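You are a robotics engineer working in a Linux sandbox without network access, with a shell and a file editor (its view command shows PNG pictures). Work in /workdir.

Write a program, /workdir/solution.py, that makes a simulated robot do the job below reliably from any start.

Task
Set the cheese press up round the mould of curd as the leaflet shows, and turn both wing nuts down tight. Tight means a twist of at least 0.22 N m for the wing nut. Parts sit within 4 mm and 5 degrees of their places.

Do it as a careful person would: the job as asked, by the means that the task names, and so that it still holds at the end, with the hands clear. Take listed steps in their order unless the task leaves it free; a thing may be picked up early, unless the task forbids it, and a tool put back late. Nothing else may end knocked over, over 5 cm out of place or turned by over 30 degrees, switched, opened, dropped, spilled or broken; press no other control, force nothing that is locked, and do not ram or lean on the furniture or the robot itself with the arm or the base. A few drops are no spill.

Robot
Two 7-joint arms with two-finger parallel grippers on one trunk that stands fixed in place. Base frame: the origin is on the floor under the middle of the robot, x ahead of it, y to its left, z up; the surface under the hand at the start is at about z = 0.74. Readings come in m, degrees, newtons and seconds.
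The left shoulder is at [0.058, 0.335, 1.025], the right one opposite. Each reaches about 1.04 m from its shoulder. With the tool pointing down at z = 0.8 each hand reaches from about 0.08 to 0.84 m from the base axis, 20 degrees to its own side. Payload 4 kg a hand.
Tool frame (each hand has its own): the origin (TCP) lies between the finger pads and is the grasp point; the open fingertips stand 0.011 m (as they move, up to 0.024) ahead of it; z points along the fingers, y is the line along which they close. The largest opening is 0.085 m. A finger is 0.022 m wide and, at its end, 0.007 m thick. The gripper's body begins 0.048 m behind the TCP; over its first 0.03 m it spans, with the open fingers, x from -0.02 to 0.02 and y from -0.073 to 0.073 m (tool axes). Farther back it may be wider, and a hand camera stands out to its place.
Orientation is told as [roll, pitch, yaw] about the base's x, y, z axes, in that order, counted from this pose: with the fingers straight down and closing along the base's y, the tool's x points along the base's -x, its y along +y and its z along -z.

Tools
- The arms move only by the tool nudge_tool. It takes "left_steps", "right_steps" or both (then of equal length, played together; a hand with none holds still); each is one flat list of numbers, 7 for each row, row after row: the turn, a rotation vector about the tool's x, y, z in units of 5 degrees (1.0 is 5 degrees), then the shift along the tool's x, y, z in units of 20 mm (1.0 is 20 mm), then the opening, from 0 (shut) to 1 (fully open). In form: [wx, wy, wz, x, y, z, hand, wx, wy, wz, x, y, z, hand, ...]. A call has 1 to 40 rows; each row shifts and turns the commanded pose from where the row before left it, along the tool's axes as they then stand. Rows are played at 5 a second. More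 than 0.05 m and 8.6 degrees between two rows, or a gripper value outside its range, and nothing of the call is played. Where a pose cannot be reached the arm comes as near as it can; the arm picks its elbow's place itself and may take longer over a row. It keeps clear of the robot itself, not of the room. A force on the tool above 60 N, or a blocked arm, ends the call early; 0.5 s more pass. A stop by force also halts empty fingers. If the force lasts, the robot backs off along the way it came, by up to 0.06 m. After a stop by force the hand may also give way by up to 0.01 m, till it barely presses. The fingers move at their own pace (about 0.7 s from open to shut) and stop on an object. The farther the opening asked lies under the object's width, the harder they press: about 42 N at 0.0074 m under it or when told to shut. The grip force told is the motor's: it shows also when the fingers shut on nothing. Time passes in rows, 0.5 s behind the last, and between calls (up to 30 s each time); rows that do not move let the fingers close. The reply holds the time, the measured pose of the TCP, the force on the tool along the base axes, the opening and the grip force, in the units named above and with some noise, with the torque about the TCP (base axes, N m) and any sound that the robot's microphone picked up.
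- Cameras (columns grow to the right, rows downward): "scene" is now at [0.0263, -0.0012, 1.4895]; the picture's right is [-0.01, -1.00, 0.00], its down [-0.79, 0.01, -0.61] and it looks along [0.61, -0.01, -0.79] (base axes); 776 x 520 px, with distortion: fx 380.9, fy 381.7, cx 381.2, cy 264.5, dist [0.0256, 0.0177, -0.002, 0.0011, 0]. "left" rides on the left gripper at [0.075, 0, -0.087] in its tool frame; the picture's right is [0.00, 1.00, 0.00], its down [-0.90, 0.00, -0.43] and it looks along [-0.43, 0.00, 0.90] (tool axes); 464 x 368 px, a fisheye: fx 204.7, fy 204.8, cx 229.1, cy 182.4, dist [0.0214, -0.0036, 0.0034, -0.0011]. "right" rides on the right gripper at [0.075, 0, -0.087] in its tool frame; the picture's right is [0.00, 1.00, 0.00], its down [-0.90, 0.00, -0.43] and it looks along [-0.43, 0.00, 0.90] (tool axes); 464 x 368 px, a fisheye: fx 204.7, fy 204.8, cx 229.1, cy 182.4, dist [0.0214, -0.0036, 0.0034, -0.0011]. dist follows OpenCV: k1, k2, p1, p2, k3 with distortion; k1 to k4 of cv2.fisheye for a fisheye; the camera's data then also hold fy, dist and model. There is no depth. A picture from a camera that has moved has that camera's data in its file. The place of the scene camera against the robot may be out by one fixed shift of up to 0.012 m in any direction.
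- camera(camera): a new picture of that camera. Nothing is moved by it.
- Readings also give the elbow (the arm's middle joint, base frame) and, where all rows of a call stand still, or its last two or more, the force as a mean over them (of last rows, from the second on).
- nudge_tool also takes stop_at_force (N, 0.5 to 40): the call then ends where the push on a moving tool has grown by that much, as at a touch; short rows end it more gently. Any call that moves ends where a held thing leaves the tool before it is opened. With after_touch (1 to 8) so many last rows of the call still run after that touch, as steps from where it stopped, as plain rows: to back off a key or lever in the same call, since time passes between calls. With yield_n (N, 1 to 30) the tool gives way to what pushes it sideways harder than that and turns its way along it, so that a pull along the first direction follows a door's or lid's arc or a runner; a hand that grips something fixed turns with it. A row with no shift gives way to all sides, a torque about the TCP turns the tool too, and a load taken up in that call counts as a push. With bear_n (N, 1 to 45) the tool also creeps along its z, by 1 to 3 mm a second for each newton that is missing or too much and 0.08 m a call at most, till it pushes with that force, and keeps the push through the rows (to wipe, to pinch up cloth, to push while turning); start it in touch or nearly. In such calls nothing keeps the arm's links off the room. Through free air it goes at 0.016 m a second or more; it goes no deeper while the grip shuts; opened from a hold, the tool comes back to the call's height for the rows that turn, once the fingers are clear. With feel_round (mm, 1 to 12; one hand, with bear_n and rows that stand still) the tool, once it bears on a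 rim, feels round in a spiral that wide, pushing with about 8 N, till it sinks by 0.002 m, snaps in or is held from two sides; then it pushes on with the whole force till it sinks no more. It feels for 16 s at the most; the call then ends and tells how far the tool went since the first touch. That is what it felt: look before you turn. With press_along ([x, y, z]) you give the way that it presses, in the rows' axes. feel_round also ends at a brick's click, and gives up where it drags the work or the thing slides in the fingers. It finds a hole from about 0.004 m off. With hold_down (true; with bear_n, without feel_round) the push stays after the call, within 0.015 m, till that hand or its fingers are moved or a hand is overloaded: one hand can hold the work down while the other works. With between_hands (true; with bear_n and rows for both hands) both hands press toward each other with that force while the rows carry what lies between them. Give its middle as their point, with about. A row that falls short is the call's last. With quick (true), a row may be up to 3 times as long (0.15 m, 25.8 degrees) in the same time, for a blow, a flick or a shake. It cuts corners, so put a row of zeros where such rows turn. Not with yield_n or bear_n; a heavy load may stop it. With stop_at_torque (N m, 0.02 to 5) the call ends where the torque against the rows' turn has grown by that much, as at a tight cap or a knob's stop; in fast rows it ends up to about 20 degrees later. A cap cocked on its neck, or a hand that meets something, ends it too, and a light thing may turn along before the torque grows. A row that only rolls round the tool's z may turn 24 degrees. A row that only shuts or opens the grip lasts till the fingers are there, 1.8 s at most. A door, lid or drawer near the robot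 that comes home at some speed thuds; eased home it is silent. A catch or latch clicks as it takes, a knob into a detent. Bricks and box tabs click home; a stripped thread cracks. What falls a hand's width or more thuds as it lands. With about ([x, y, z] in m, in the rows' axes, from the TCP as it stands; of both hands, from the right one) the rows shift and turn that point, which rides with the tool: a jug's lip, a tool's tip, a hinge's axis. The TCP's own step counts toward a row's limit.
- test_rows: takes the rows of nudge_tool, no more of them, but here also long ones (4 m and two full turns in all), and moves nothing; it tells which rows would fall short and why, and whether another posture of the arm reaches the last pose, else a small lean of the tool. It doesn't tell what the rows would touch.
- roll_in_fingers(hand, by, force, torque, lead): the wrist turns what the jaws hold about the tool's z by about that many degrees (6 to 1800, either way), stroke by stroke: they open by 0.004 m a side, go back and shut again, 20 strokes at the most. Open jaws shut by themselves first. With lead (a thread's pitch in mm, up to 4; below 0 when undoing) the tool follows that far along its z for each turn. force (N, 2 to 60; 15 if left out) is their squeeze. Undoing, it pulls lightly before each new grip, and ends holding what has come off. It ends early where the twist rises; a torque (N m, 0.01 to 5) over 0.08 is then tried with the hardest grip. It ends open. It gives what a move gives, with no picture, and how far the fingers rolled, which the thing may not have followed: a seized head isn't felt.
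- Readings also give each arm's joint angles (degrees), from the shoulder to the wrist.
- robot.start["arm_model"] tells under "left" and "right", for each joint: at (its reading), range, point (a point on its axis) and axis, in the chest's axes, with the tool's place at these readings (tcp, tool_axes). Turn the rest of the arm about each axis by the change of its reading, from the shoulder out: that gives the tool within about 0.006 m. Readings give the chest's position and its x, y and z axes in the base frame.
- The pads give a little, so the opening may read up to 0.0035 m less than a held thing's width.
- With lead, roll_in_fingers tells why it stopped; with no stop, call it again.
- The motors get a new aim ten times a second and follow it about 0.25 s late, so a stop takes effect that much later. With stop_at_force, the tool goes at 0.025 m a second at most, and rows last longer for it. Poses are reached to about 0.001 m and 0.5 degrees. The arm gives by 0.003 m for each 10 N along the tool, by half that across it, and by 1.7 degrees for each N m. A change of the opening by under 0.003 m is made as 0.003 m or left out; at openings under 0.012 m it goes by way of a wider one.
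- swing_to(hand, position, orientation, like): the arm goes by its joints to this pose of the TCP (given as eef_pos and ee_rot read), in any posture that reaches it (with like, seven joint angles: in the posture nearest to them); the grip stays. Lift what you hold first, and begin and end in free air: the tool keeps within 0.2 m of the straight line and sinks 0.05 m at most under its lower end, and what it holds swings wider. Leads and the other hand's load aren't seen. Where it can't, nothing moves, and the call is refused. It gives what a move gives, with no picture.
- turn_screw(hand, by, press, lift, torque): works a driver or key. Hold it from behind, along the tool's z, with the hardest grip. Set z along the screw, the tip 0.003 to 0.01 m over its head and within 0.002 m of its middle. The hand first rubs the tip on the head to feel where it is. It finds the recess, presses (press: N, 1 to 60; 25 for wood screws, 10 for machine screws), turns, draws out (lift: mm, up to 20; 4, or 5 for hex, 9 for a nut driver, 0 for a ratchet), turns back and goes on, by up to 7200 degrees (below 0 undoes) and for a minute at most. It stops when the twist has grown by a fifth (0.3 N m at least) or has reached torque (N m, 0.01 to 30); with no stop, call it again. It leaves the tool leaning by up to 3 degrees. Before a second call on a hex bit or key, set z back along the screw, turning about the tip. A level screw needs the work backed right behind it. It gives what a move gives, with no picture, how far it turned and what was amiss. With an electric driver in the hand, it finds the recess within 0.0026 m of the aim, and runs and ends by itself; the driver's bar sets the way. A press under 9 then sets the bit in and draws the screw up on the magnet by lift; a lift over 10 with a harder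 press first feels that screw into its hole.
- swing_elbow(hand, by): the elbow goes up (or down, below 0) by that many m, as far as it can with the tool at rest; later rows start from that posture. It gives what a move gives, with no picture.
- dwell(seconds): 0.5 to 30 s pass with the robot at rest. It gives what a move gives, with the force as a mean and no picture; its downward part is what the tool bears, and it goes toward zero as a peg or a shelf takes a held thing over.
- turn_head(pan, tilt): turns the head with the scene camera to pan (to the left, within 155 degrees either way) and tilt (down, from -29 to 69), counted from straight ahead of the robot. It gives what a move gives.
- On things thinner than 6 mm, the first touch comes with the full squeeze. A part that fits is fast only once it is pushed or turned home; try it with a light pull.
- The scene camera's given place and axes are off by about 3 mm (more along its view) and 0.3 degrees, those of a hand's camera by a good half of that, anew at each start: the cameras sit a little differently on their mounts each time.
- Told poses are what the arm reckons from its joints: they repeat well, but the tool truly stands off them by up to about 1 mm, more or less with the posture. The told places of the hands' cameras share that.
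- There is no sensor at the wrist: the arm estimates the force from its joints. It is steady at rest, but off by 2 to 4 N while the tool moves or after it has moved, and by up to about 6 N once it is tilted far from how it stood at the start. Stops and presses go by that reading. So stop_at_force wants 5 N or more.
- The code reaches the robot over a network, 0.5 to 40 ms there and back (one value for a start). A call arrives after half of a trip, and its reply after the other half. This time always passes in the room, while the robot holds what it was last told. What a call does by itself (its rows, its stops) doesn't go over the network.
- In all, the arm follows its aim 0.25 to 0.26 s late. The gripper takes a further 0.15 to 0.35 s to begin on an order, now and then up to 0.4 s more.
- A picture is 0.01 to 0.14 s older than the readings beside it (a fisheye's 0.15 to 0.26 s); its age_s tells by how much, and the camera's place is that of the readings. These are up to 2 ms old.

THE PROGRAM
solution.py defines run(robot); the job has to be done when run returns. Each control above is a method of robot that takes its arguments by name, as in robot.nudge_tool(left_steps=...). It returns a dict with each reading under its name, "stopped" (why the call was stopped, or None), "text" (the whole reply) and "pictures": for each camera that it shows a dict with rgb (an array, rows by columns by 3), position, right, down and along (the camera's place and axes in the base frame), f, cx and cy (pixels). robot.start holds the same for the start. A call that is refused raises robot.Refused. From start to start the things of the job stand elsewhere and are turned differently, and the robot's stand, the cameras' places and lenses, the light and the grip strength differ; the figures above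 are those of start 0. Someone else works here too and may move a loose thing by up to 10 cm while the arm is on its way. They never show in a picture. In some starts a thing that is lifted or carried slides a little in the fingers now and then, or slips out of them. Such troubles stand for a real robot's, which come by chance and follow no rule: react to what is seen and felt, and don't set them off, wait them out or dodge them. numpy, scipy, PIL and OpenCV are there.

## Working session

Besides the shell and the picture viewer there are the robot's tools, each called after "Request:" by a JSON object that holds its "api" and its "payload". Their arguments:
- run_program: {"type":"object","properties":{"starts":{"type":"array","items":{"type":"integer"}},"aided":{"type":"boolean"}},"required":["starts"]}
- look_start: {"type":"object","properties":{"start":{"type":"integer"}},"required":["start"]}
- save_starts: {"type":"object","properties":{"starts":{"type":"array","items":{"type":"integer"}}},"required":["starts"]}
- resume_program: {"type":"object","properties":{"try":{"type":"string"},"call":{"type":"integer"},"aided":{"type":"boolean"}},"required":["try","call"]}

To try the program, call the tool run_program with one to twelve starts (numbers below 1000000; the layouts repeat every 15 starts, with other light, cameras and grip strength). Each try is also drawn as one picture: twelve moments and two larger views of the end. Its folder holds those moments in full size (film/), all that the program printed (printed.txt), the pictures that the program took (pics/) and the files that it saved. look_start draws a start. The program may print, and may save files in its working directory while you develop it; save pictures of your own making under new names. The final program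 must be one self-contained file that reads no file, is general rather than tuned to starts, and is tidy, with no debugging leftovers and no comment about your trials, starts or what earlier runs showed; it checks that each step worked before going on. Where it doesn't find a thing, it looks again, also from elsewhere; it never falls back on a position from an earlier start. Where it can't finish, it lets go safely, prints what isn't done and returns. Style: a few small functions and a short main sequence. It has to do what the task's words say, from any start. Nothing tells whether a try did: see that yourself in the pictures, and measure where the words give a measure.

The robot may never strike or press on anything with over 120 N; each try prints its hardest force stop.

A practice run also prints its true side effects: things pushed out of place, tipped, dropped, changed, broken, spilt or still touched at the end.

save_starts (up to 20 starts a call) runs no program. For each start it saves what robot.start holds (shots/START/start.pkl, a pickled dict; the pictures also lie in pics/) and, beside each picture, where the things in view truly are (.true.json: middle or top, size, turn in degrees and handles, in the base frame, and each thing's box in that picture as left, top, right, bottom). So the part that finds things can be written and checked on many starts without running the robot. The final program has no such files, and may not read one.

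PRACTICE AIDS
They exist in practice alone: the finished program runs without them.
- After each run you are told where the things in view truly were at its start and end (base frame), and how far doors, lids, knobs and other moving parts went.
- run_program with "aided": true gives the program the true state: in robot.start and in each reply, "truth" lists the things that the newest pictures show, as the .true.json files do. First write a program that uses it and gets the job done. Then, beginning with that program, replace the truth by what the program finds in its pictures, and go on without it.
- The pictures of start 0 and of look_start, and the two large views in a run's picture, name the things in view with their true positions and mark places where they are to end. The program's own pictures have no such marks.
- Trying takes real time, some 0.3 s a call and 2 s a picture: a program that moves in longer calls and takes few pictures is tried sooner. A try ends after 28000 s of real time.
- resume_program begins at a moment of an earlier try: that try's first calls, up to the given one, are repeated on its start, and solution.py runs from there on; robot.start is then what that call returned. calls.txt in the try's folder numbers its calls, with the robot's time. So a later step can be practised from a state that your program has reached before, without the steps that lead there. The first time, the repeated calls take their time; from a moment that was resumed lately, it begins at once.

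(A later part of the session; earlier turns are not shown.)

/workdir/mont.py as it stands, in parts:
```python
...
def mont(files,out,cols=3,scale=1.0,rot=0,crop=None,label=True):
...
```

Request:
{"api": "run_program", "payload": {"starts": [112,113,114,115,116,117,118,119,120,121,123,125]}}

```text
start 112: the program ran to its end; ended at 1581 s after 906 calls; force stops 0; side effects: none; picture: runs/038_start112/film.png
truly, at the start (base frame, m): whey dish middle [0.647, 0.118, 0.75], turned 155.0 degrees; cheese mould middle [0.784, -0.281, 0.77], turned 103.0 degrees; yellow pressing disc middle [0.413, 0.187, 0.755], turned -5.0 degrees; red pusher block middle [0.428, -0.285, 0.758], turned 73.0 degrees; wooden pressing bar middle [0.399, 0.007, 0.749], turned -100.0 degrees; metal top bar middle [0.632, -0.509, 0.745], turned -169.0 degrees; spring middle [0.679, -0.077, 0.756], turned 94.0 degrees; brass collar middle [0.54, 0.32, 0.744], turned 66.0 degrees; spring middle [0.773, -0.175, 0.756], turned -14.0 degrees; brass collar middle [0.609, -0.274, 0.744], turned 78.0 degrees; wing nut middle [0.729, 0.242, 0.748], turned -39.0 degrees; wing nut middle [0.568, -0.36, 0.748], turned -107.0 degrees; cheese press base middle [0.56, -0.1, 0.838], turned -90.0 degrees
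truly, at the end (base frame, m): whey dish middle [0.559, -0.099, 0.78], turned 23.0 degrees; cheese mould middle [0.559, -0.099, 0.803], turned -167.0 degrees; yellow pressing disc middle [0.558, -0.1, 0.822], turned -79.0 degrees; red pusher block middle [0.559, -0.1, 0.835], turned -93.0 degrees; wooden pressing bar middle [0.56, -0.1, 0.862], turned -90.0 degrees; metal top bar middle [0.56, -0.099, 0.908], turned -91.0 degrees; spring middle [0.559, -0.187, 0.886], turned -175.0 degrees; brass collar middle [0.56, -0.188, 0.917], turned -103.0 degrees; spring middle [0.561, -0.01, 0.887], turned 28.0 degrees; brass collar middle [0.561, -0.012, 0.918], turned 90.0 degrees; wing nut middle [0.56, -0.012, 0.933], turned 60.0 degrees; wing nut middle [0.559, -0.188, 0.932], turned -169.0 degrees
Trying again: the fingers missed the whey dish.
The press is set up and both wing nuts are tight.

start 113: the program ran to its end; ended at 1554 s after 867 calls; force stops 0; side effects: none; picture: runs/038_start113/film.png
truly, at the start (base frame, m): whey dish middle [0.637, 0.15, 0.75], turned -1.0 degrees; cheese mould middle [0.746, -0.195, 0.77], turned -2.0 degrees; yellow pressing disc middle [0.477, 0.149, 0.755], turned -40.0 degrees; red pusher block middle [0.495, -0.309, 0.758], turned 8.0 degrees; wooden pressing bar middle [0.364, 0.114, 0.749], turned -89.0 degrees; metal top bar middle [0.357, -0.224, 0.745], turned 90.0 degrees; spring middle [0.542, 0.245, 0.756], turned 175.0 degrees; brass collar middle [0.681, 0.269, 0.744], turned 23.0 degrees; spring middle [0.417, -0.308, 0.756], turned -98.0 degrees; brass collar middle [0.658, -0.421, 0.744], turned -70.0 degrees; wing nut middle [0.527, 0.335, 0.748], turned 108.0 degrees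; wing nut middle [0.824, -0.419, 0.748], turned -138.0 degrees; cheese press base middle [0.56, -0.1, 0.838], turned -90.0 degrees; leaflet middle [0.869, 0.201, 0.873], turned -96.0 degrees
truly, at the end (base frame, m): whey dish middle [0.56, -0.1, 0.78], turned -149.0 degrees; cheese mould middle [0.56, -0.099, 0.803], turned 91.0 degrees; yellow pressing disc middle [0.561, -0.1, 0.822], turned 66.0 degrees; red pusher block middle [0.561, -0.1, 0.835], turned 9.0 degrees; wooden pressing bar middle [0.561, -0.099, 0.862], turned -90.0 degrees; metal top bar middle [0.561, -0.1, 0.908], turned -90.0 degrees; spring middle [0.562, -0.011, 0.887], turned -7.0 degrees; brass collar middle [0.561, -0.012, 0.918], turned -142.0 degrees; spring middle [0.561, -0.189, 0.886], turned 87.0 degrees; brass collar middle [0.561, -0.187, 0.917], turned 91.0 degrees; wing nut middle [0.561, -0.012, 0.933], turned 61.0 degrees; wing nut middle [0.561, -0.188, 0.932], turned 173.0 degrees
The press is set up and both wing nuts are tight.

start 114: the program ran to its end; ended at 1686 s after 967 calls; force stops 0; side effects: none; picture: runs/038_start114/film.png
truly, at the start (base frame, m): whey dish middle [0.789, 0.318, 0.75], turned -157.0 degrees; cheese mould middle [0.869, -0.1, 0.77], turned -138.0 degrees; yellow pressing disc middle [0.575, 0.411, 0.755], turned 14.0 degrees; red pusher block middle [0.494, 0.018, 0.758], turned 60.0 degrees; wooden pressing bar middle [0.484, 0.211, 0.749], turned 107.0 degrees; metal top bar middle [0.571, -0.148, 0.745], turned -86.0 degrees; spring middle [0.715, 0.472, 0.756], turned -118.0 degrees; brass collar middle [0.654, 0.283, 0.744], turned -66.0 degrees; spring middle [0.606, -0.301, 0.756], turned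 127.0 degrees; brass collar middle [0.722, -0.093, 0.744], turned 78.0 degrees; wing nut middle [0.467, 0.518, 0.748], turned -59.0 degrees; wing nut middle [0.726, -0.25, 0.748], turned -99.0 degrees; cheese press base middle [0.66, 0.1, 0.838], turned -90.0 degrees
truly, at the end (base frame, m): whey dish middle [0.661, 0.1, 0.78], turned 115.0 degrees; cheese mould middle [0.661, 0.101, 0.803], turned -151.0 degrees; yellow pressing disc middle [0.66, 0.1, 0.822], turned -61.0 degrees; red pusher block middle [0.661, 0.1, 0.835], turned -44.0 degrees; wooden pressing bar middle [0.66, 0.099, 0.862], turned 90.0 degrees; metal top bar middle [0.66, 0.1, 0.908], turned -90.0 degrees; spring middle [0.661, 0.189, 0.886], turned 75.0 degrees; brass collar middle [0.659, 0.011, 0.918], turned -86.0 degrees; spring middle [0.66, 0.013, 0.887], turned -88.0 degrees; brass collar middle [0.66, 0.187, 0.917], turned -32.0 degrees; wing nut middle [0.661, 0.188, 0.932], turned -171.0 degrees; wing nut middle [0.66, 0.012, 0.933], turned 89.0 degrees
Trying again: the left arm was stopped on its way.
The press is set up and both wing nuts are tight.

start 115: the program ran to its end; ended at 1534 s after 866 calls; force stops 0; side effects: none; picture: runs/038_start115/film.png
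truly, at the start (base frame, m): whey dish middle [0.73, 0.401, 0.75], turned -92.0 degrees; cheese mould middle [0.455, -0.418, 0.77], turned -152.0 degrees; yellow pressing disc middle [0.632, 0.145, 0.755], turned -86.0 degrees; red pusher block middle [0.656, -0.396, 0.758], turned -98.0 degrees; wooden pressing bar middle [0.596, 0.328, 0.749], turned -72.0 degrees; metal top bar middle [0.452, -0.146, 0.745], turned -107.0 degrees; spring middle [0.826, 0.09, 0.756], turned -166.0 degrees; brass collar middle [0.812, -0.049, 0.744], turned 104.0 degrees; spring middle [0.631, -0.311, 0.756], turned -119.0 degrees; brass collar middle [0.724, -0.288, 0.744], turned 120.0 degrees; wing nut middle [0.508, 0.291, 0.748], turned 123.0 degrees; wing nut middle [0.631, -0.227, 0.748], turned 10.0 degrees; cheese press base middle [0.61, -0.05, 0.838], turned -90.0 degrees
truly, at the end (base frame, m): whey dish middle [0.612, -0.047, 0.779], turned 178.0 degrees; cheese mould middle [0.611, -0.046, 0.803], turned 26.0 degrees; yellow pressing disc middle [0.611, -0.046, 0.822], turned 3.0 degrees; red pusher block middle [0.611, -0.046, 0.835], turned -25.0 degrees; wooden pressing bar middle [0.61, -0.048, 0.862], turned -92.0 degrees; metal top bar middle [0.611, -0.048, 0.908], turned -92.0 degrees; spring middle [0.607, -0.135, 0.886], turned 102.0 degrees; brass collar middle [0.614, 0.04, 0.918], turned -164.0 degrees; spring middle [0.613, 0.041, 0.887], turned -93.0 degrees; brass collar middle [0.608, -0.135, 0.916], turned 148.0 degrees; wing nut middle [0.608, -0.136, 0.932], turned 15.0 degrees; wing nut middle [0.614, 0.04, 0.933], turned 89.0 degrees
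truly, parts that move: goods wagon rear wheel turns from 0 (shut) to 360 (open) degrees: -0 at the start, -0 to -0 on the way, -0 at the end; milk wagon rear wheel turns from 0 (shut) to 360 (open) degrees: -0 at the start, -0 to -0 on the way, -0 at the end
The press is set up and both wing nuts are tight.

start 116: the program ran to its end; ended at 1714 s after 957 calls; force stops 0; side effects: none; picture: runs/038_start116/film.png
truly, at the start (base frame, m): whey dish middle [0.625, 0.237, 0.75], turned -95.0 degrees; cheese mould middle [0.663, -0.197, 0.77], turned -76.0 degrees; yellow pressing disc middle [0.471, 0.185, 0.755], turned -103.0 degrees; red pusher block middle [0.429, -0.068, 0.758], turned -133.0 degrees; wooden pressing bar middle [0.355, 0.145, 0.749], turned -86.0 degrees; metal top bar middle [0.432, -0.225, 0.745], turned 85.0 degrees; spring middle [0.35, 0.337, 0.756], turned 87.0 degrees; brass collar middle [0.65, 0.436, 0.744], turned -138.0 degrees; spring middle [0.685, -0.037, 0.756], turned 79.0 degrees; brass collar middle [0.513, -0.381, 0.744], turned -62.0 degrees; wing nut middle [0.468, 0.342, 0.748], turned -139.0 degrees; wing nut middle [0.553, -0.279, 0.748], turned 18.0 degrees; cheese press base middle [0.56, 0.0, 0.838], turned -90.0 degrees
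truly, at the end (base frame, m): whey dish middle [0.561, 0.001, 0.78], turned 102.0 degrees; cheese mould middle [0.56, 0.001, 0.803], turned 16.0 degrees; yellow pressing disc middle [0.561, 0.0, 0.822], turned -163.0 degrees; red pusher block middle [0.561, 0.001, 0.835], turned -135.0 degrees; wooden pressing bar middle [0.561, 0.0, 0.862], turned -90.0 degrees; metal top bar middle [0.561, -0.001, 0.908], turned -90.0 degrees; spring middle [0.562, 0.089, 0.887], turned -123.0 degrees; brass collar middle [0.561, 0.087, 0.918], turned 38.0 degrees; spring middle [0.562, -0.088, 0.886], turned -42.0 degrees; brass collar middle [0.561, -0.088, 0.917], turned 123.0 degrees; wing nut middle [0.561, 0.088, 0.933], turned 60.0 degrees; wing nut middle [0.56, -0.088, 0.932], turned 160.0 degrees
Trying again: the fingers missed the pressing disc.
The press is set up and both wing nuts are tight.

start 117: the program ran to its end; ended at 1628 s after 902 calls; force stops 0; side effects: none; picture: runs/038_start117/film.png
truly, at the start (base frame, m): whey dish middle [0.777, 0.31, 0.75], turned -61.0 degrees; cheese mould middle [0.811, -0.19, 0.77], turned -80.0 degrees; yellow pressing disc middle [0.606, 0.28, 0.755], turned -84.0 degrees; red pusher block middle [0.521, -0.222, 0.758], turned 33.0 degrees; wooden pressing bar middle [0.504, 0.222, 0.749], turned -87.0 degrees; metal top bar middle [0.515, -0.052, 0.745], turned -84.0 degrees; spring middle [0.576, 0.124, 0.756], turned 47.0 degrees; brass collar middle [0.794, 0.481, 0.744], turned -180.0 degrees; spring middle [0.598, -0.109, 0.756], turned 139.0 degrees; brass collar middle [0.624, -0.287, 0.744], turned -12.0 degrees; wing nut middle [0.612, 0.423, 0.748], turned 55.0 degrees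; wing nut middle [0.513, -0.366, 0.748], turned 77.0 degrees; cheese press base middle [0.71, 0.05, 0.838], turned -90.0 degrees
truly, at the end (base frame, m): whey dish middle [0.709, 0.049, 0.779], turned -153.0 degrees; cheese mould middle [0.71, 0.049, 0.803], turned -6.0 degrees; yellow pressing disc middle [0.71, 0.05, 0.822], turned -145.0 degrees; red pusher block middle [0.71, 0.048, 0.835], turned 94.0 degrees; wooden pressing bar middle [0.71, 0.049, 0.862], turned -91.0 degrees; metal top bar middle [0.711, 0.048, 0.908], turned -91.0 degrees; spring middle [0.709, -0.038, 0.886], turned 15.0 degrees; brass collar middle [0.712, 0.137, 0.918], turned 47.0 degrees; spring middle [0.712, 0.137, 0.887], turned 53.0 degrees; brass collar middle [0.709, -0.039, 0.916], turned 12.0 degrees; wing nut middle [0.711, 0.137, 0.933], turned 104.0 degrees; wing nut middle [0.709, -0.039, 0.932], turned -25.0 degrees
The press is set up and both wing nuts are tight.

start 118: the program ran to its end; ended at 1645 s after 914 calls; force stops 0; side effects: none; picture: runs/038_start118/film.png
truly, at the start (base frame, m): whey dish middle [0.516, 0.112, 0.75], turned -18.0 degrees; cheese mould middle [0.742, -0.503, 0.77], turned 121.0 degrees; yellow pressing disc middle [0.411, 0.287, 0.755], turned -74.0 degrees; red pusher block middle [0.838, -0.16, 0.758], turned -119.0 degrees; wooden pressing bar middle [0.369, 0.017, 0.749], turned -72.0 degrees; metal top bar middle [0.401, -0.286, 0.745], turned -99.0 degrees; spring middle [0.69, 0.271, 0.756], turned -66.0 degrees; brass collar middle [0.726, -0.052, 0.744], turned -59.0 degrees; spring middle [0.533, -0.531, 0.756], turned 119.0 degrees; brass collar middle [0.62, -0.437, 0.744],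 turned 96.0 degrees; wing nut middle [0.535, 0.256, 0.748], turned -95.0 degrees; wing nut middle [0.603, -0.508, 0.748], turned 172.0 degrees; cheese press base middle [0.56, -0.1, 0.838], turned -90.0 degrees; leaflet middle [0.892, 0.162, 0.873], turned -86.0 degrees
truly, at the end (base frame, m): whey dish middle [0.561, -0.099, 0.779], turned -16.0 degrees; cheese mould middle [0.561, -0.097, 0.803], turned -146.0 degrees; yellow pressing disc middle [0.56, -0.099, 0.822], turned -164.0 degrees; red pusher block middle [0.56, -0.1, 0.835], turned -119.0 degrees; wooden pressing bar middle [0.56, -0.099, 0.862], turned -90.0 degrees; metal top bar middle [0.561, -0.099, 0.908], turned 90.0 degrees; spring middle [0.561, -0.188, 0.886], turned 142.0 degrees; brass collar middle [0.562, -0.188, 0.916], turned -30.0 degrees; spring middle [0.561, -0.011, 0.887], turned -60.0 degrees; brass collar middle [0.561, -0.012, 0.918], turned -99.0 degrees; wing nut middle [0.561, -0.188, 0.932], turned 103.0 degrees; wing nut middle [0.56, -0.012, 0.933], turned 90.0 degrees
Trying again: the fingers missed the spring.
The press is set up and both wing nuts are tight.

start 119: the program ran to its end; ended at 1587 s after 863 calls; force stops 0; side effects: none; picture: runs/038_start119/film.png
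truly, at the start (base frame, m): whey dish middle [0.724, 0.225, 0.75], turned -104.0 degrees; cheese mould middle [0.761, -0.391, 0.77], turned 120.0 degrees; yellow pressing disc middle [0.547, 0.333, 0.755], turned 21.0 degrees; red pusher block middle [0.836, -0.069, 0.758], turned -164.0 degrees; wooden pressing bar middle [0.468, 0.096, 0.749], turned -86.0 degrees; metal top bar middle [0.561, -0.283, 0.745], turned 146.0 degrees; spring middle [0.524, 0.173, 0.756], turned 91.0 degrees; brass collar middle [0.651, 0.469, 0.744], turned 28.0 degrees; spring middle [0.646, -0.392, 0.756], turned 58.0 degrees; brass collar middle [0.534, -0.059, 0.744], turned 113.0 degrees; wing nut middle [0.687, 0.404, 0.748], turned -82.0 degrees; wing nut middle [0.467, -0.107, 0.748], turned -13.0 degrees; cheese press base middle [0.66, 0.0, 0.838], turned -90.0 degrees
truly, at the end (base frame, m): whey dish middle [0.66, 0.002, 0.78], turned 165.0 degrees; cheese mould middle [0.66, 0.001, 0.803], turned -149.0 degrees; yellow pressing disc middle [0.66, 0.001, 0.822], turned -53.0 degrees; red pusher block middle [0.66, 0.002, 0.835], turned -165.0 degrees; wooden pressing bar middle [0.66, 0.0, 0.862], turned -90.0 degrees; metal top bar middle [0.661, 0.001, 0.908], turned -90.0 degrees; spring middle [0.66, -0.089, 0.886], turned 90.0 degrees; brass collar middle [0.661, 0.089, 0.918], turned -151.0 degrees; spring middle [0.66, 0.09, 0.887], turned -137.0 degrees; brass collar middle [0.661, -0.087, 0.917], turned 10.0 degrees; wing nut middle [0.66, -0.088, 0.932], turned -160.0 degrees; wing nut middle [0.66, 0.088, 0.933], turned -105.0 degrees
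The press is set up and both wing nuts are tight.

start 120: the program ran to its end; ended at 1571 s after 860 calls; force stops 0; side effects: none; picture: runs/038_start120/film.png
truly, at the start (base frame, m): whey dish middle [0.64, 0.205, 0.75], turned 88.0 degrees; cheese mould middle [0.749, -0.221, 0.77], turned -160.0 degrees; yellow pressing disc middle [0.461, 0.346, 0.755], turned -84.0 degrees; red pusher block middle [0.783, -0.086, 0.758], turned 134.0 degrees; wooden pressing bar middle [0.432, 0.169, 0.749], turned -89.0 degrees; metal top bar middle [0.478, -0.106, 0.745], turned -92.0 degrees; spring middle [0.747, 0.24, 0.756], turned 60.0 degrees; brass collar middle [0.636, 0.324, 0.744], turned -44.0 degrees; spring middle [0.768, -0.433, 0.756], turned 33.0 degrees; brass collar middle [0.544, -0.189, 0.744], turned -26.0 degrees; wing nut middle [0.733, 0.324, 0.748], turned -125.0 degrees; wing nut middle [0.586, -0.413, 0.748], turned 43.0 degrees; cheese press base middle [0.61, 0.0, 0.838], turned -90.0 degrees
truly, at the end (base frame, m): whey dish middle [0.611, 0.0, 0.779], turned -74.0 degrees; cheese mould middle [0.611, 0.0, 0.803], turned -87.0 degrees; yellow pressing disc middle [0.61, -0.002, 0.822], turned -174.0 degrees; red pusher block middle [0.61, -0.002, 0.835], turned 134.0 degrees; wooden pressing bar middle [0.61, -0.001, 0.862], turned -91.0 degrees; metal top bar middle [0.611, 0.001, 0.908], turned -91.0 degrees; spring middle [0.61, -0.089, 0.886], turned -74.0 degrees; brass collar middle [0.61, -0.089, 0.917], turned 145.0 degrees; spring middle [0.612, 0.089, 0.887], turned -162.0 degrees; brass collar middle [0.612, 0.087, 0.918], turned -26.0 degrees; wing nut middle [0.61, -0.088, 0.932],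 turned -71.0 degrees; wing nut middle [0.611, 0.088, 0.933], turned -57.0 degrees
Trying again: the fingers missed the cheese mould.
The press is set up and both wing nuts are tight.

start 121: the program ran to its end; ended at 1558 s after 883 calls; force stops 0; side effects: none; picture: runs/038_start121/film.png
truly, at the start (base frame, m): whey dish middle [0.681, 0.247, 0.75], turned -96.0 degrees; cheese mould middle [0.536, -0.422, 0.77], turned 97.0 degrees; yellow pressing disc middle [0.534, 0.212, 0.755], turned -87.0 degrees; red pusher block middle [0.475, 0.107, 0.758], turned 143.0 degrees; wooden pressing bar middle [0.417, 0.268, 0.749], turned 101.0 degrees; metal top bar middle [0.576, -0.25, 0.745], turned 31.0 degrees; spring middle [0.583, 0.342, 0.756], turned 96.0 degrees; brass collar middle [0.729, 0.368, 0.744], turned 63.0 degrees; spring middle [0.852, -0.248, 0.756], turned 172.0 degrees; brass collar middle [0.713, -0.176, 0.744], turned -139.0 degrees; wing nut middle [0.662, 0.353, 0.748], turned 155.0 degrees; wing nut middle [0.64, -0.435, 0.748], turned -61.0 degrees; cheese press base middle [0.61, 0.0, 0.838], turned -90.0 degrees
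truly, at the end (base frame, m): whey dish middle [0.61, -0.001, 0.779], turned 119.0 degrees; cheese mould middle [0.609, 0.001, 0.803], turned -81.0 degrees; yellow pressing disc middle [0.609, 0.0, 0.822], turned -145.0 degrees; red pusher block middle [0.609, 0.001, 0.835], turned 21.0 degrees; wooden pressing bar middle [0.61, 0.001, 0.862], turned -91.0 degrees; metal top bar middle [0.611, 0.0, 0.908], turned 89.0 degrees; spring middle [0.612, 0.087, 0.887], turned -70.0 degrees; brass collar middle [0.612, 0.088, 0.918], turned -104.0 degrees; spring middle [0.609, -0.087, 0.886], turned -99.0 degrees; brass collar middle [0.61, -0.088, 0.917], turned -117.0 degrees; wing nut middle [0.609, -0.088, 0.932], turned 141.0 degrees; wing nut middle [0.611, 0.088, 0.933], turned 5.0 degrees
Trying again: the left arm was stopped in row 3 (left hand): the held thing left the tool; the commanded pose is now the measured one.
The press is set up and both wing nuts are tight.

start 123: the program ran to its end; ended at 2079 s after 1147 calls; force stops 0; side effects: none; picture: runs/038_start123/film.png
truly, at the start (base frame, m): whey dish middle [0.684, 0.205, 0.75], turned -100.0 degrees; cheese mould middle [0.691, -0.277, 0.77], turned 119.0 degrees; yellow pressing disc middle [0.521, 0.328, 0.755], turned 79.0 degrees; red pusher block middle [0.811, -0.303, 0.758], turned -19.0 degrees; wooden pressing bar middle [0.416, 0.238, 0.749], turned -103.0 degrees; metal top bar middle [0.438, -0.277, 0.745], turned 79.0 degrees; spring middle [0.54, 0.245, 0.756], turned -116.0 degrees; brass collar middle [0.705, 0.354, 0.744], turned -4.0 degrees; spring middle [0.41, 0.002, 0.756], turned 118.0 degrees; brass collar middle [0.547, -0.179, 0.744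], turned 79.0 degrees; wing nut middle [0.623, 0.416, 0.748], turned 96.0 degrees; wing nut middle [0.838, -0.042, 0.748], turned 41.0 degrees; cheese press base middle [0.61, 0.0, 0.838], turned -90.0 degrees
truly, at the end (base frame, m): whey dish middle [0.609, -0.001, 0.78], turned 114.0 degrees; cheese mould middle [0.609, 0.0, 0.803], turned -149.0 degrees; yellow pressing disc middle [0.61, 0.0, 0.823], turned 7.0 degrees; red pusher block middle [0.61, -0.001, 0.835], turned -48.0 degrees; wooden pressing bar middle [0.61, -0.001, 0.862], turned 89.0 degrees; metal top bar middle [0.609, -0.001, 0.908], turned -91.0 degrees; spring middle [0.608, -0.088, 0.886], turned 76.0 degrees; brass collar middle [0.608, -0.089, 0.917], turned -179.0 degrees; spring middle [0.611, 0.088, 0.887], turned 125.0 degrees; brass collar middle [0.611, 0.087, 0.918], turned 79.0 degrees; wing nut middle [0.61, 0.086, 0.933], turned 58.0 degrees; wing nut middle [0.607, -0.09, 0.932], turned 22.0 degrees
Trying again: the left arm was stopped in row 5 (left hand): the held thing left the tool; the commanded pose is now the measured one.
Trying again: the right arm was stopped in row 3 (right hand): the held thing left the tool; the commanded pose is now the measured one.
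Trying again: the fingers missed the wing nut.
Trying again: the fingers missed the wing nut.
Trying again: the left arm was stopped on its way.
Trying again: the left arm was stopped on its way.
The press is set up and both wing nuts are tight.

start 125: the program ran to its end; ended at 1886 s after 1015 calls; force stops 0; side effects: none; picture: runs/038_start125/film.png
truly, at the start (base frame, m): whey dish middle [0.773, 0.215, 0.75], turned -82.0 degrees; cheese mould middle [0.78, -0.393, 0.77], turned 16.0 degrees; yellow pressing disc middle [0.627, 0.149, 0.755], turned -81.0 degrees; red pusher block middle [0.638, -0.278, 0.758], turned 158.0 degrees; wooden pressing bar middle [0.514, 0.222, 0.749], turned 87.0 degrees; metal top bar middle [0.544, -0.342, 0.745], turned 108.0 degrees; spring middle [0.639, 0.311, 0.756], turned -144.0 degrees; brass collar middle [0.634, 0.254, 0.744], turned 64.0 degrees; spring middle [0.761, -0.3, 0.756], turned 29.0 degrees; brass collar middle [0.606, -0.492, 0.744], turned -48.0 degrees; wing nut middle [0.845, 0.02, 0.748], turned -70.0 degrees; wing nut middle [0.645, -0.379, 0.748], turned 79.0 degrees; cheese press base middle [0.71, -0.05, 0.838], turned -90.0 degrees
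truly, at the end (base frame, m): whey dish middle [0.711, -0.049, 0.779], turned -175.0 degrees; cheese mould middle [0.711, -0.048, 0.803], turned 107.0 degrees; yellow pressing disc middle [0.711, -0.048, 0.822], turned -126.0 degrees; red pusher block middle [0.711, -0.049, 0.835], turned 99.0 degrees; wooden pressing bar middle [0.711, -0.05, 0.862], turned 90.0 degrees; metal top bar middle [0.71, -0.05, 0.908], turned -90.0 degrees; spring middle [0.712, 0.039, 0.887], turned 80.0 degrees; brass collar middle [0.711, 0.038, 0.918], turned -75.0 degrees; spring middle [0.711, -0.139, 0.886], turned 74.0 degrees; brass collar middle [0.711, -0.137, 0.917], turned 117.0 degrees; wing nut middle [0.71, -0.138, 0.932], turned 110.0 degrees; wing nut middle [0.71, 0.038, 0.933], turned -56.0 degrees
Trying again: the fingers missed the wing nut.
Trying again: the fingers missed the wing nut.
The press is set up and both wing nuts are tight.
```

View /workdir/runs/038_start123/film.png

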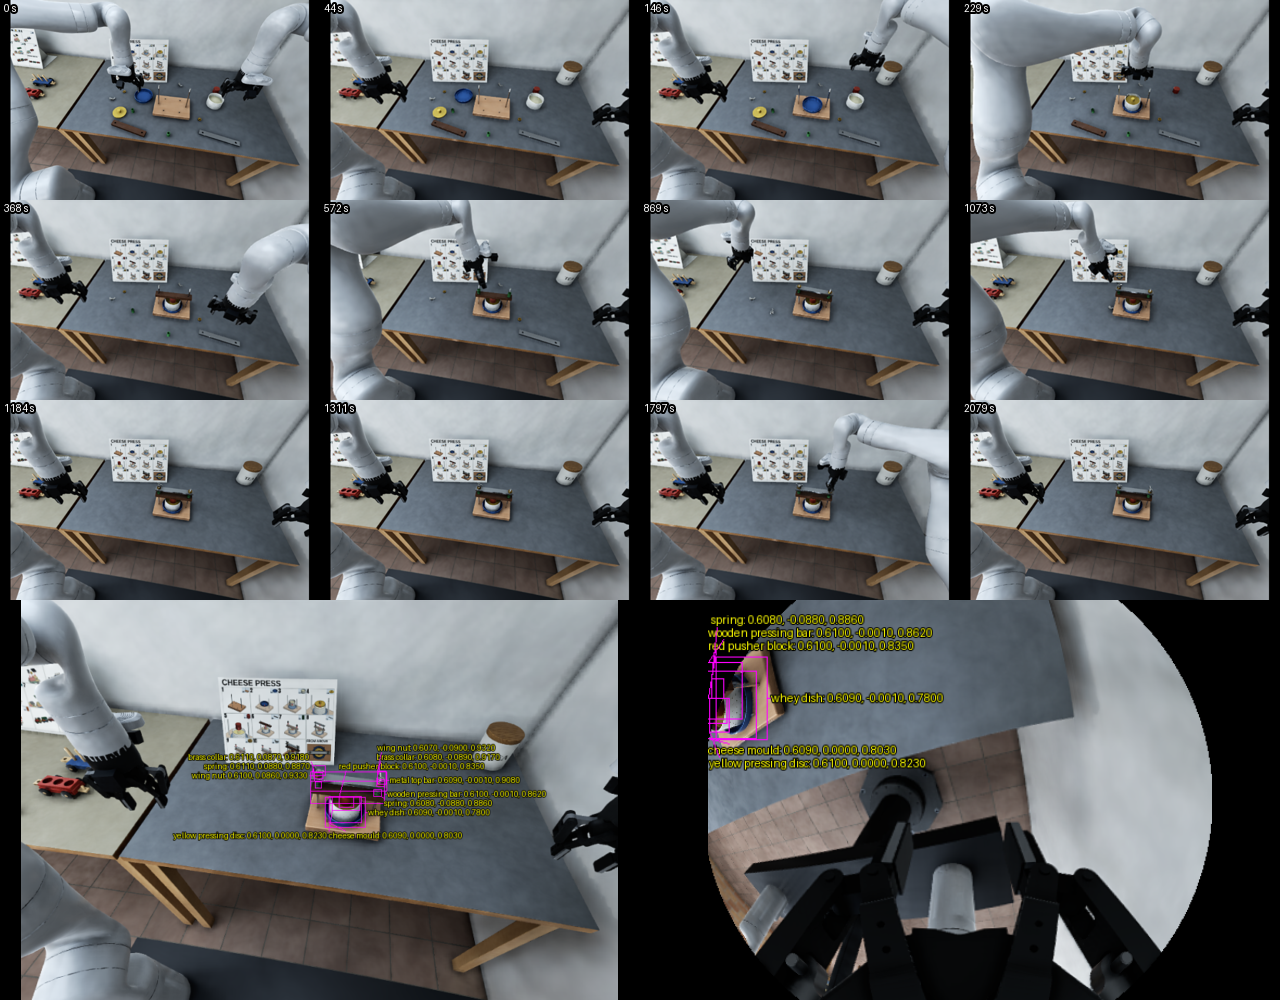

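```bash
cd /workdir; ls runs/038_start112 runs/038_start112/film; head -30 runs/038_start112/calls.txt | cut -c1-200; cat runs/038_start112/printed.txt
```

```text
runs/038_start112:
calls.txt
film
film.png
pics
printed.txt
solution.py

runs/038_start112/film:
00_0s.png
01_39s.png
02_113s.png
03_169s.png
04_266s.png
05_373s.png
06_580s.png
07_796s.png
08_979s.png
09_1149s.png
10_1417s.png
11_1581s.png
1 4.4 s swing_to
2 8.2 s swing_to
3 8.9 s nudge_tool
4 9.8 s nudge_tool
5 18.9 s swing_to
6 19.6 s nudge_tool
7 19.6 s camera
8 24.2 s swing_to
9 24.9 s nudge_tool
10 26.0 s dwell
11 26.0 s camera
12 29.5 s swing_to
13 31.9 s swing_to
14 32.6 s nudge_tool
15 34.7 s swing_to
16 35.4 s nudge_tool
17 36.5 s dwell
18 36.5 s camera
19 38.6 s swing_to
20 39.4 s nudge_tool
21 69.2 s swing_to
22 71.9 s swing_to
23 74.2 s nudge_tool
24 75.3 s dwell
25 75.3 s camera
26 76.8 s nudge_tool
27 80.9 s nudge_tool
28 82.0 s nudge_tool
29 83.3 s nudge_tool
30 84.5 s nudge_tool
Trying again: the fingers missed the whey dish.
The press is set up and both wing nuts are tight.
```

```bash
cd /workdir; for s in 112 116 118 120; do ls runs/038_start$s/pics | grep png | head -30 | tr '\n' ' '; echo; done; sed -n 20,60p runs/038_start112/calls.txt | tr '\n' ';'; cat mont.py
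```

```text
000_left.png 000_right.png 000_scene.png 009_scene.png 014_left.png 022_right.png 032_left.png 045_left.png 052_left.png 064_left.png 068_left.png 081_left.png 092_right.png 103_right.png 106_right.png 119_right.png 128_left.png 138_left.png 142_left.png 155_left.png 166_left.png 169_left.png 182_left.png 193_left.png 196_left.png 209_left.png 218_right.png 229_right.png 232_right.png 245_right.png 
000_left.png 000_right.png 000_scene.png 012_scene.png 023_left.png 045_right.png 062_left.png 075_left.png 078_left.png 092_left.png 101_right.png 112_right.png 115_right.png 126_right.png 134_left.png 147_left.png 153_left.png 163_left.png 166_left.png 179_left.png 184_left.png 193_left.png 197_left.png 209_left.png 218_right.png 228_right.png 231_right.png 241_right.png 251_left.png 264_left.png 
000_left.png 000_right.png 000_scene.png 015_scene.png 020_left.png 028_right.png 038_left.png 049_left.png 053_left.png 067_left.png 078_right.png 089_right.png 093_right.png 106_right.png 116_left.png 126_left.png 130_left.png 141_left.png 152_left.png 155_left.png 165_left.png 174_right.png 184_right.png 188_right.png 197_right.png 203_right.png 213_right.png 216_right.png 231_right.png 238_right.png 
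000_left.png 000_right.png 000_scene.png 015_scene.png 020_left.png 027_right.png 037_left.png 050_left.png 054_left.png 066_left.png 076_right.png 088_right.png 095_right.png 106_right.png 109_right.png 122_right.png 132_left.png 142_left.png 146_left.png 159_left.png 168_right.png 178_right.png 181_right.png 194_right.png 200_right.png 210_right.png 213_right.png 230_right.png 235_right.png 246_right.png 
20 39.4 s nudge_tool;21 69.2 s swing_to;22 71.9 s swing_to;23 74.2 s nudge_tool;24 75.3 s dwell;25 75.3 s camera;26 76.8 s nudge_tool;27 80.9 s nudge_tool;28 82.0 s nudge_tool;29 83.3 s nudge_tool;30 84.5 s nudge_tool;31 86.3 s nudge_tool;32 88.6 s swing_to;33 90.7 s nudge_tool;34 91.8 s dwell;35 91.8 s camera;36 94.0 s nudge_tool;37 95.3 s nudge_tool;38 96.3 s swing_to;39 98.4 s nudge_tool;40 99.5 s dwell;41 99.6 s camera;42 100.9 s nudge_tool;43 105.0 s nudge_tool;44 106.3 s nudge_tool;45 107.5 s nudge_tool;46 109.2 s nudge_tool;47 113.1 s swing_to;48 116.7 s swing_to;49 117.4 s nudge_tool;50 118.5 s dwell;51 118.5 s camera;52 122.3 s nudge_tool;53 123.4 s dwell;54 123.4 s camera;55 124.6 s nudge_tool;56 125.3 s nudge_tool;57 126.0 s nudge_tool;58 126.7 s nudge_tool;59 127.4 s nudge_tool;60 129.6 s nudge_tool;import sys
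from PIL import Image, ImageDraw
def mont(files,out,cols=3,scale=1.0,rot=0,crop=None,label=True):
    ims=[]
    for f in files:
        im=Image.open(f).convert('RGB') if isinstance(f,str) else f
        if crop: im=im.crop(crop)
        if rot: im=im.rotate(rot)
        im=im.resize((int(im.width*scale),int(im.height*scale)),Image.LANCZOS)
        if label and isinstance(f,str): ImageDraw.Draw(im).text((3,3),f.split('/')[-1],fill=(255,255,0))
        ims.append(im)
    w=max(i.width for i in ims);h=max(i.height for i in ims)
    W=Image.new('RGB',(w*min(cols,len(ims)),h*((len(ims)+cols-1)//cols)))
    for k,im in enumerate(ims): W.paste(im,((k%cols)*w,(k//cols)*h))
    W.save(out)
```

```bash
cd /workdir; python -c "
from mont import mont
mont(['runs/038_start112/pics/032_left.png','runs/038_start112/pics/045_left.png','runs/038_start112/pics/052_left.png',
'runs/038_start116/pics/134_left.png','runs/038_start116/pics/147_left.png','runs/038_start116/pics/153_left.png',
'runs/038_start120/pics/076_right.png','runs/038_start120/pics/088_right.png','runs/038_start120/pics/095_right.png'],'pics/m.png',3)"
```

```text
(no output)
```

View /workdir/pics/m.png

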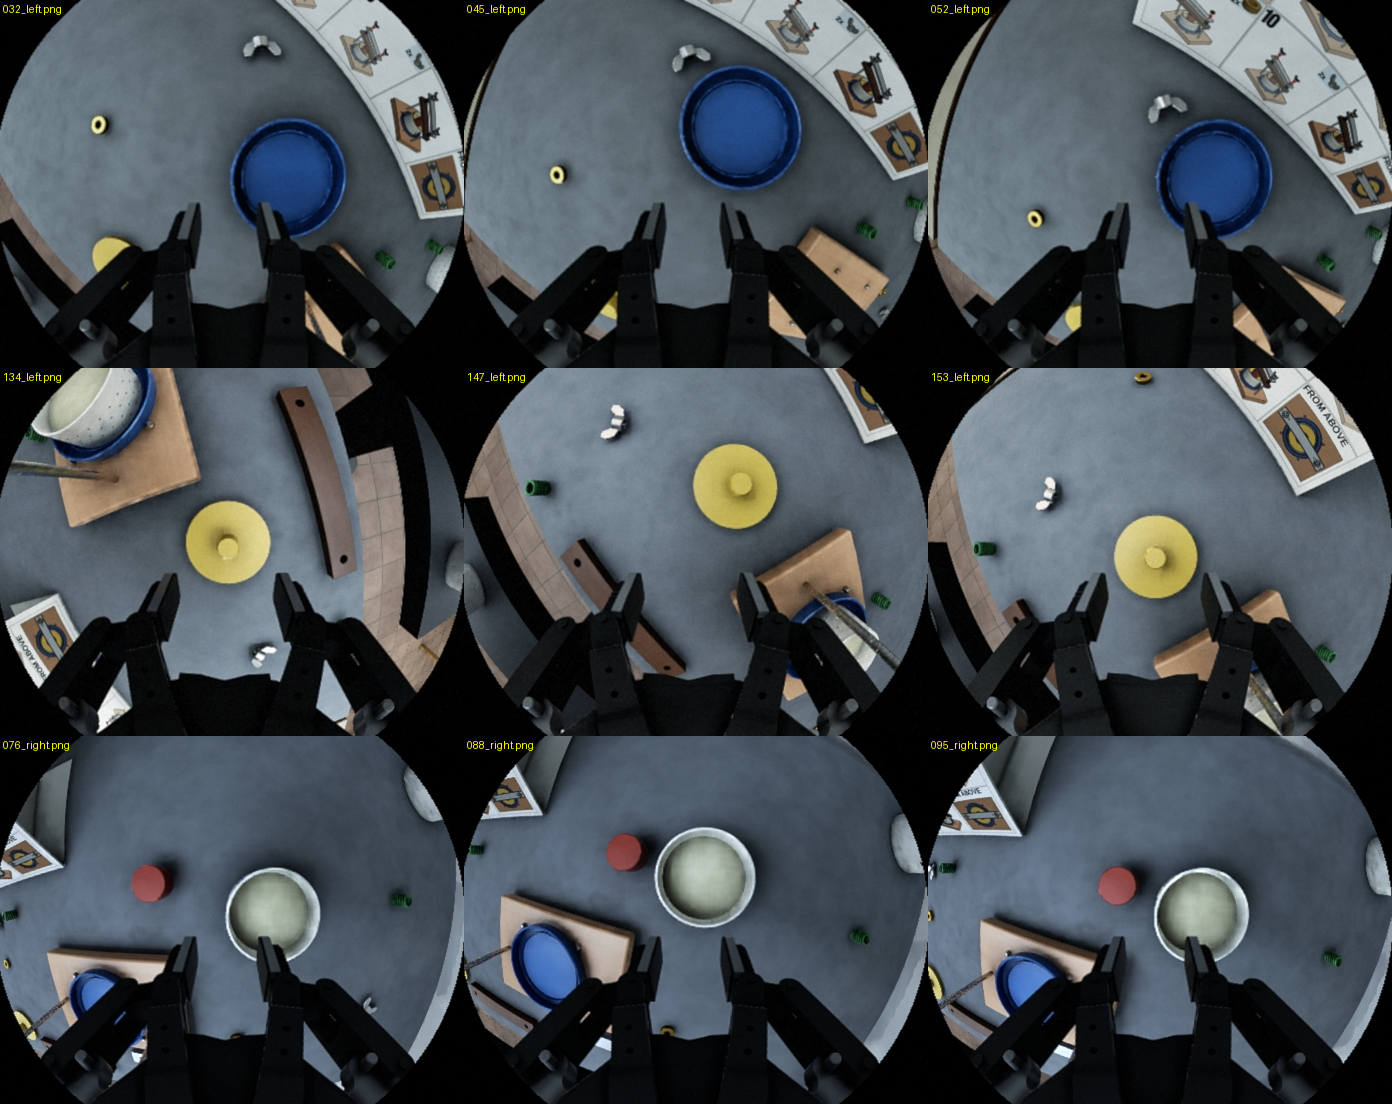

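```bash
cd /workdir; ls runs/038_start125/pics | grep png | sed -n 44,90p | tr '\n' ' '; echo; ls runs/038_start123/pics | grep png | sed -n 48,110p | tr '\n' ' '; cat src/x_debug.py | head -120
```

```text
350_left.png 359_right.png 370_right.png 373_right.png 384_right.png 393_left.png 420_left.png 443_left.png 453_right.png 479_right.png 499_right.png 506_right.png 542_right.png 552_right.png 556_right.png 568_right.png 576_left.png 604_left.png 639_right.png 650_right.png 653_right.png 665_right.png 673_left.png 770_right.png 872_right.png 964_left.png 
417_right.png 420_right.png 430_right.png 439_left.png 450_left.png 453_left.png 465_left.png 474_right.png 509_left.png 530_left.png 538_left.png 562_left.png 583_left.png 617_left.png 627_left.png 630_left.png 642_left.png 647_left.png 660_scene.png 664_left.png 670_right.png 678_left.png 708_scene.png 712_left.png 718_right.png 721_scene.png 725_left.png 731_right.png 734_scene.png 739_left.png 747_right.png 751_scene.png 756_left.png 764_right.png 772_right.png 778_scene.png 782_left.png 788_right.png 791_scene.png 795_left.png 801_right.png 808_right.png 817_right.png 820_right.png 829_right.png 838_left.png 942_right.png 
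import time
import inspect as _insp
_look=Arm.look; _fit=fit; _find=find; _install=install; _lower=Arm.lower; _twist=twist; _plan=Bench.plan; _turn=turn_nut; _read=Arm.read; _run=run; _stroke=stroke
S=dict(kind='',truth=[],bench=None,log=[],t=0)
LIMIT=3200
def log(*a): S['log'].append(f"{S['t']:.0f} "+' '.join(map(str,a))); open('log.txt','w').write('\n'.join(S['log'])+'\n')
def read(self,reply):
    S['t']=reply.get('time_s',0)
    if reply.get('truth'): S['last']=reply['truth']
    for l in reply.get('text','').split('\n'):
        if any(w in l.lower() for w in ('thud','crack','click','sound','heard')): log('SOUND',l[:200])
    if reply['stopped'] and 'force on the tool changed' not in reply['stopped'] and 'torque grew' not in reply['stopped'] and 'sank and' not in reply['stopped']: log('STOP',reply['stopped'][:60],reply[self.name+'_eef_pos'])
    r=_read(self,reply)
    if S['t']>LIMIT and not S.get('out'): S['out']=1; raise Lost('DEV TIME LIMIT')
    return r
Arm.read=read
def look(self):
    self.rest(); r=self.robot.camera(camera=self.name); N[0]+=1; fr=_insp.stack()[1]; L=fr.frame.f_locals; b=S['bench']
    S['truth']=r.get('truth') or []; plan=L.get('plan'); part=L.get('part')
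    pickle.dump(dict(pic=r['pictures'][self.name],tool=self.pose,w=self.width,side=self.name,truth=r.get('truth'),mount=self.mount_error,base=b.base,kind=(plan or part) and (plan or part).kind.name,
        hold=plan and plan.hold,goal=plan and plan.goal,source=plan.source if plan else part and part.frame,placed=[(p.kind.name,p.frame) for p in b.placed],loose=[(p.kind.name,p.kind in UPR,p.frame) for p in b.loose]),open(f"v{N[0]:03d}_{S['kind']}_{fr.function}.pkl",'wb'))
    view=View(r['pictures'][self.name],self.pose,self.mount_error); view.hide_hand(self.width); return view
Arm.look=look
def vs_truth(kind,frame):
    if kind is ROD:
        B=[t for t in S['truth'] if t['name']==TN[BASE]]
        if not B: return ''
        B=pose(B[0]['centre'],B[0]['yaw']); d=min((frame[:2,3]-apply(B,[x,0,0])[:2] for x in (ROD_SPAN,-ROD_SPAN)),key=np.linalg.norm); return f'err {np.round(d*1000,1)}'
    L=[t for t in S['truth'] if t['name']==TN[kind]]
    if not L: return ''
    c=apply(frame,[0,0,0.098 if kind is BASE else kind.height/2]); t=min(L,key=lambda t:np.linalg.norm(c-t['centre']))
    return f"err {np.round((c-t['centre'])*1000,1)} truetilt {t['tilt']}{'R' if kind.name=='wing nut' and t['tilt']==90 and t['foot_top_z'][1]>0.7595 else ''}"+(f" yaw {(azimuth_of(frame[:,0])-t['yaw']+90)%180-90:.1f}" if kind.length else '')
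def say_fit(who,view,kind,frame,f,m):
    log(f"   v{N[0]} {who} {kind.name} m {m:.2f} vis {view.shows(kind.outline,f):.2f} moved {np.round((f-frame)[:3,3]*1000,1)} tilt {np.degrees(np.arccos(min(1,f[2,2]))):.1f}",vs_truth(kind,f))
_flat=fit_flat; _held=fit_held
def fit(view,outline,frame,*a,**k):
    f,m=_fit(view,outline,frame,*a,**k)
    if outline is ROD.outline: say_fit('tip',view,ROD,frame,f,m)
    return f,m
def fit_flat(view,part,*a,**k):
    f,m=_flat(view,part,*a,**k); who=_insp.stack()[1].function
    if who!='examine': say_fit(who,view,part.kind,part.frame,f,m)
    return f,m
def fit_held(view,kind,hold):
    f,m=_held(view,kind,hold); say_fit('held',view,kind,view.tool@np.linalg.inv(hold),f,m); return f,m
def find(charts,kind,e=None):
    p=_find(charts,kind,e); log(f'   v{N[0]} find',kind.name,p and f"{'lying' if p.kind in UPR else ''} {p.score:.2f} {np.round(p.place[:2],3)} {vs_truth(p.kind,p.frame) if len(charts)==1 else ''}"); return p
def plan(self,part):
    p=_plan(self,part); a=p.arm; c,d=a.coordinates(p.source@p.hold),a.coordinates(p.goal@p.hold)
    log(f"plan {p.kind.name} {a.name} cost {p.cost:.0f} from {np.round(c[:2],2)} h {c[3]:.0f} tilt {c[4]:.0f} to {np.round(d[:2],2)} h {d[3]:.0f} tilt {d[4]:.0f}"); return p
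Bench.plan=plan
def lower(self,h):
    r=_lower(self,h); log(f'   lower {_insp.stack()[1].function} short {r*1000:.1f} F {self.force} w {self.width} xy {np.round(self.pose[:2,3]*1000,1)}'); return r
Arm.lower=lower
def install(bench,kind):
    S['bench']=bench; S['kind']=kind.name.split()[-1]; _install(bench,kind); log('PLACED',kind.name,np.round(bench.placed[-1].place*1000,1))
def nut_truth(arm):
    L=[t for t in S.get('last',[]) if t['name']=='wing nut']
    if not L: return ''
    t=min(L,key=lambda t:np.linalg.norm(t['centre']-arm.pose[:3,3])); return f"nut {t['centre']} {t['yaw']} hand {azimuth_of(arm.pose[:,0]):.0f}"
def twist(arm,m,a):
    w=arm.width; r=_twist(arm,m,a); log(f'   twist {r:.2f} w {w}',nut_truth(arm)); return r
_feel=Arm.feel_round
def feel_round(self):
    p=self.pose[:3,3]; _feel(self); log('   feel',np.round((self.pose[:3,3]-p)*1000,1),(self.reply['stopped'] or '')[30:110])
Arm.feel_round=feel_round
def stroke(arm,start,gear):
    w=arm.width; r=_stroke(arm,start,gear); log('   stroke',gear is SPINNING,r,f'{turned(arm.aim,start):.0f} w {w} F {arm.force}',nut_truth(arm)); return r
def turn_nut(bench,nut,gear):
    a,m=over_nut(bench,nut); log('turn',a.name,f'lean {np.degrees(np.arccos(-m[2,2])):.0f}')
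    r=_turn(bench,nut,gear); log('turned',gear is SPINNING,round(r)); return r
_passes=Arm.passes
def passes(self,stops,obstacles):
    r=_passes(self,stops,obstacles); log(f'   low way {stops[-1][0][2]-TABLE:.3f} stops {len(stops)} {r}'); return r
Arm.passes=passes
_print=print
def print(*a): log(*a); S['said']=a
def run(robot):
    _run(robot); log('cpu',round(time.process_time())); _print('t',S['t'],*S['said'])
_roll=Arm.roll
def roll(self,d,step,**k):
    m=self.moment[2]; r=_roll(self,d,step,**k)
    if k and step<2: log(f'      roll {d:.0f} M {m:.2f} -> {self.moment[2]:.2f} F {self.force} {(r or "")[30:75]}',nut_truth(self))
    return r
Arm.roll=roll
```

```bash
cd /workdir; python -c "
from mont import mont
d='runs/038_start123/pics/'
mont([d+n+'.png' for n in ['647_left','664_left','678_left','712_left','718_right','747_right','764_right','772_right','788_right','801_right','808_right','817_right']],'pics/m.png',4,scale=0.85)
mont([d+n+'.png' for n in ['660_scene','708_scene','778_scene','791_scene']],'pics/m2.png',2,scale=1.6,crop=(170,130,600,380))"
```

```text
(no output)
```

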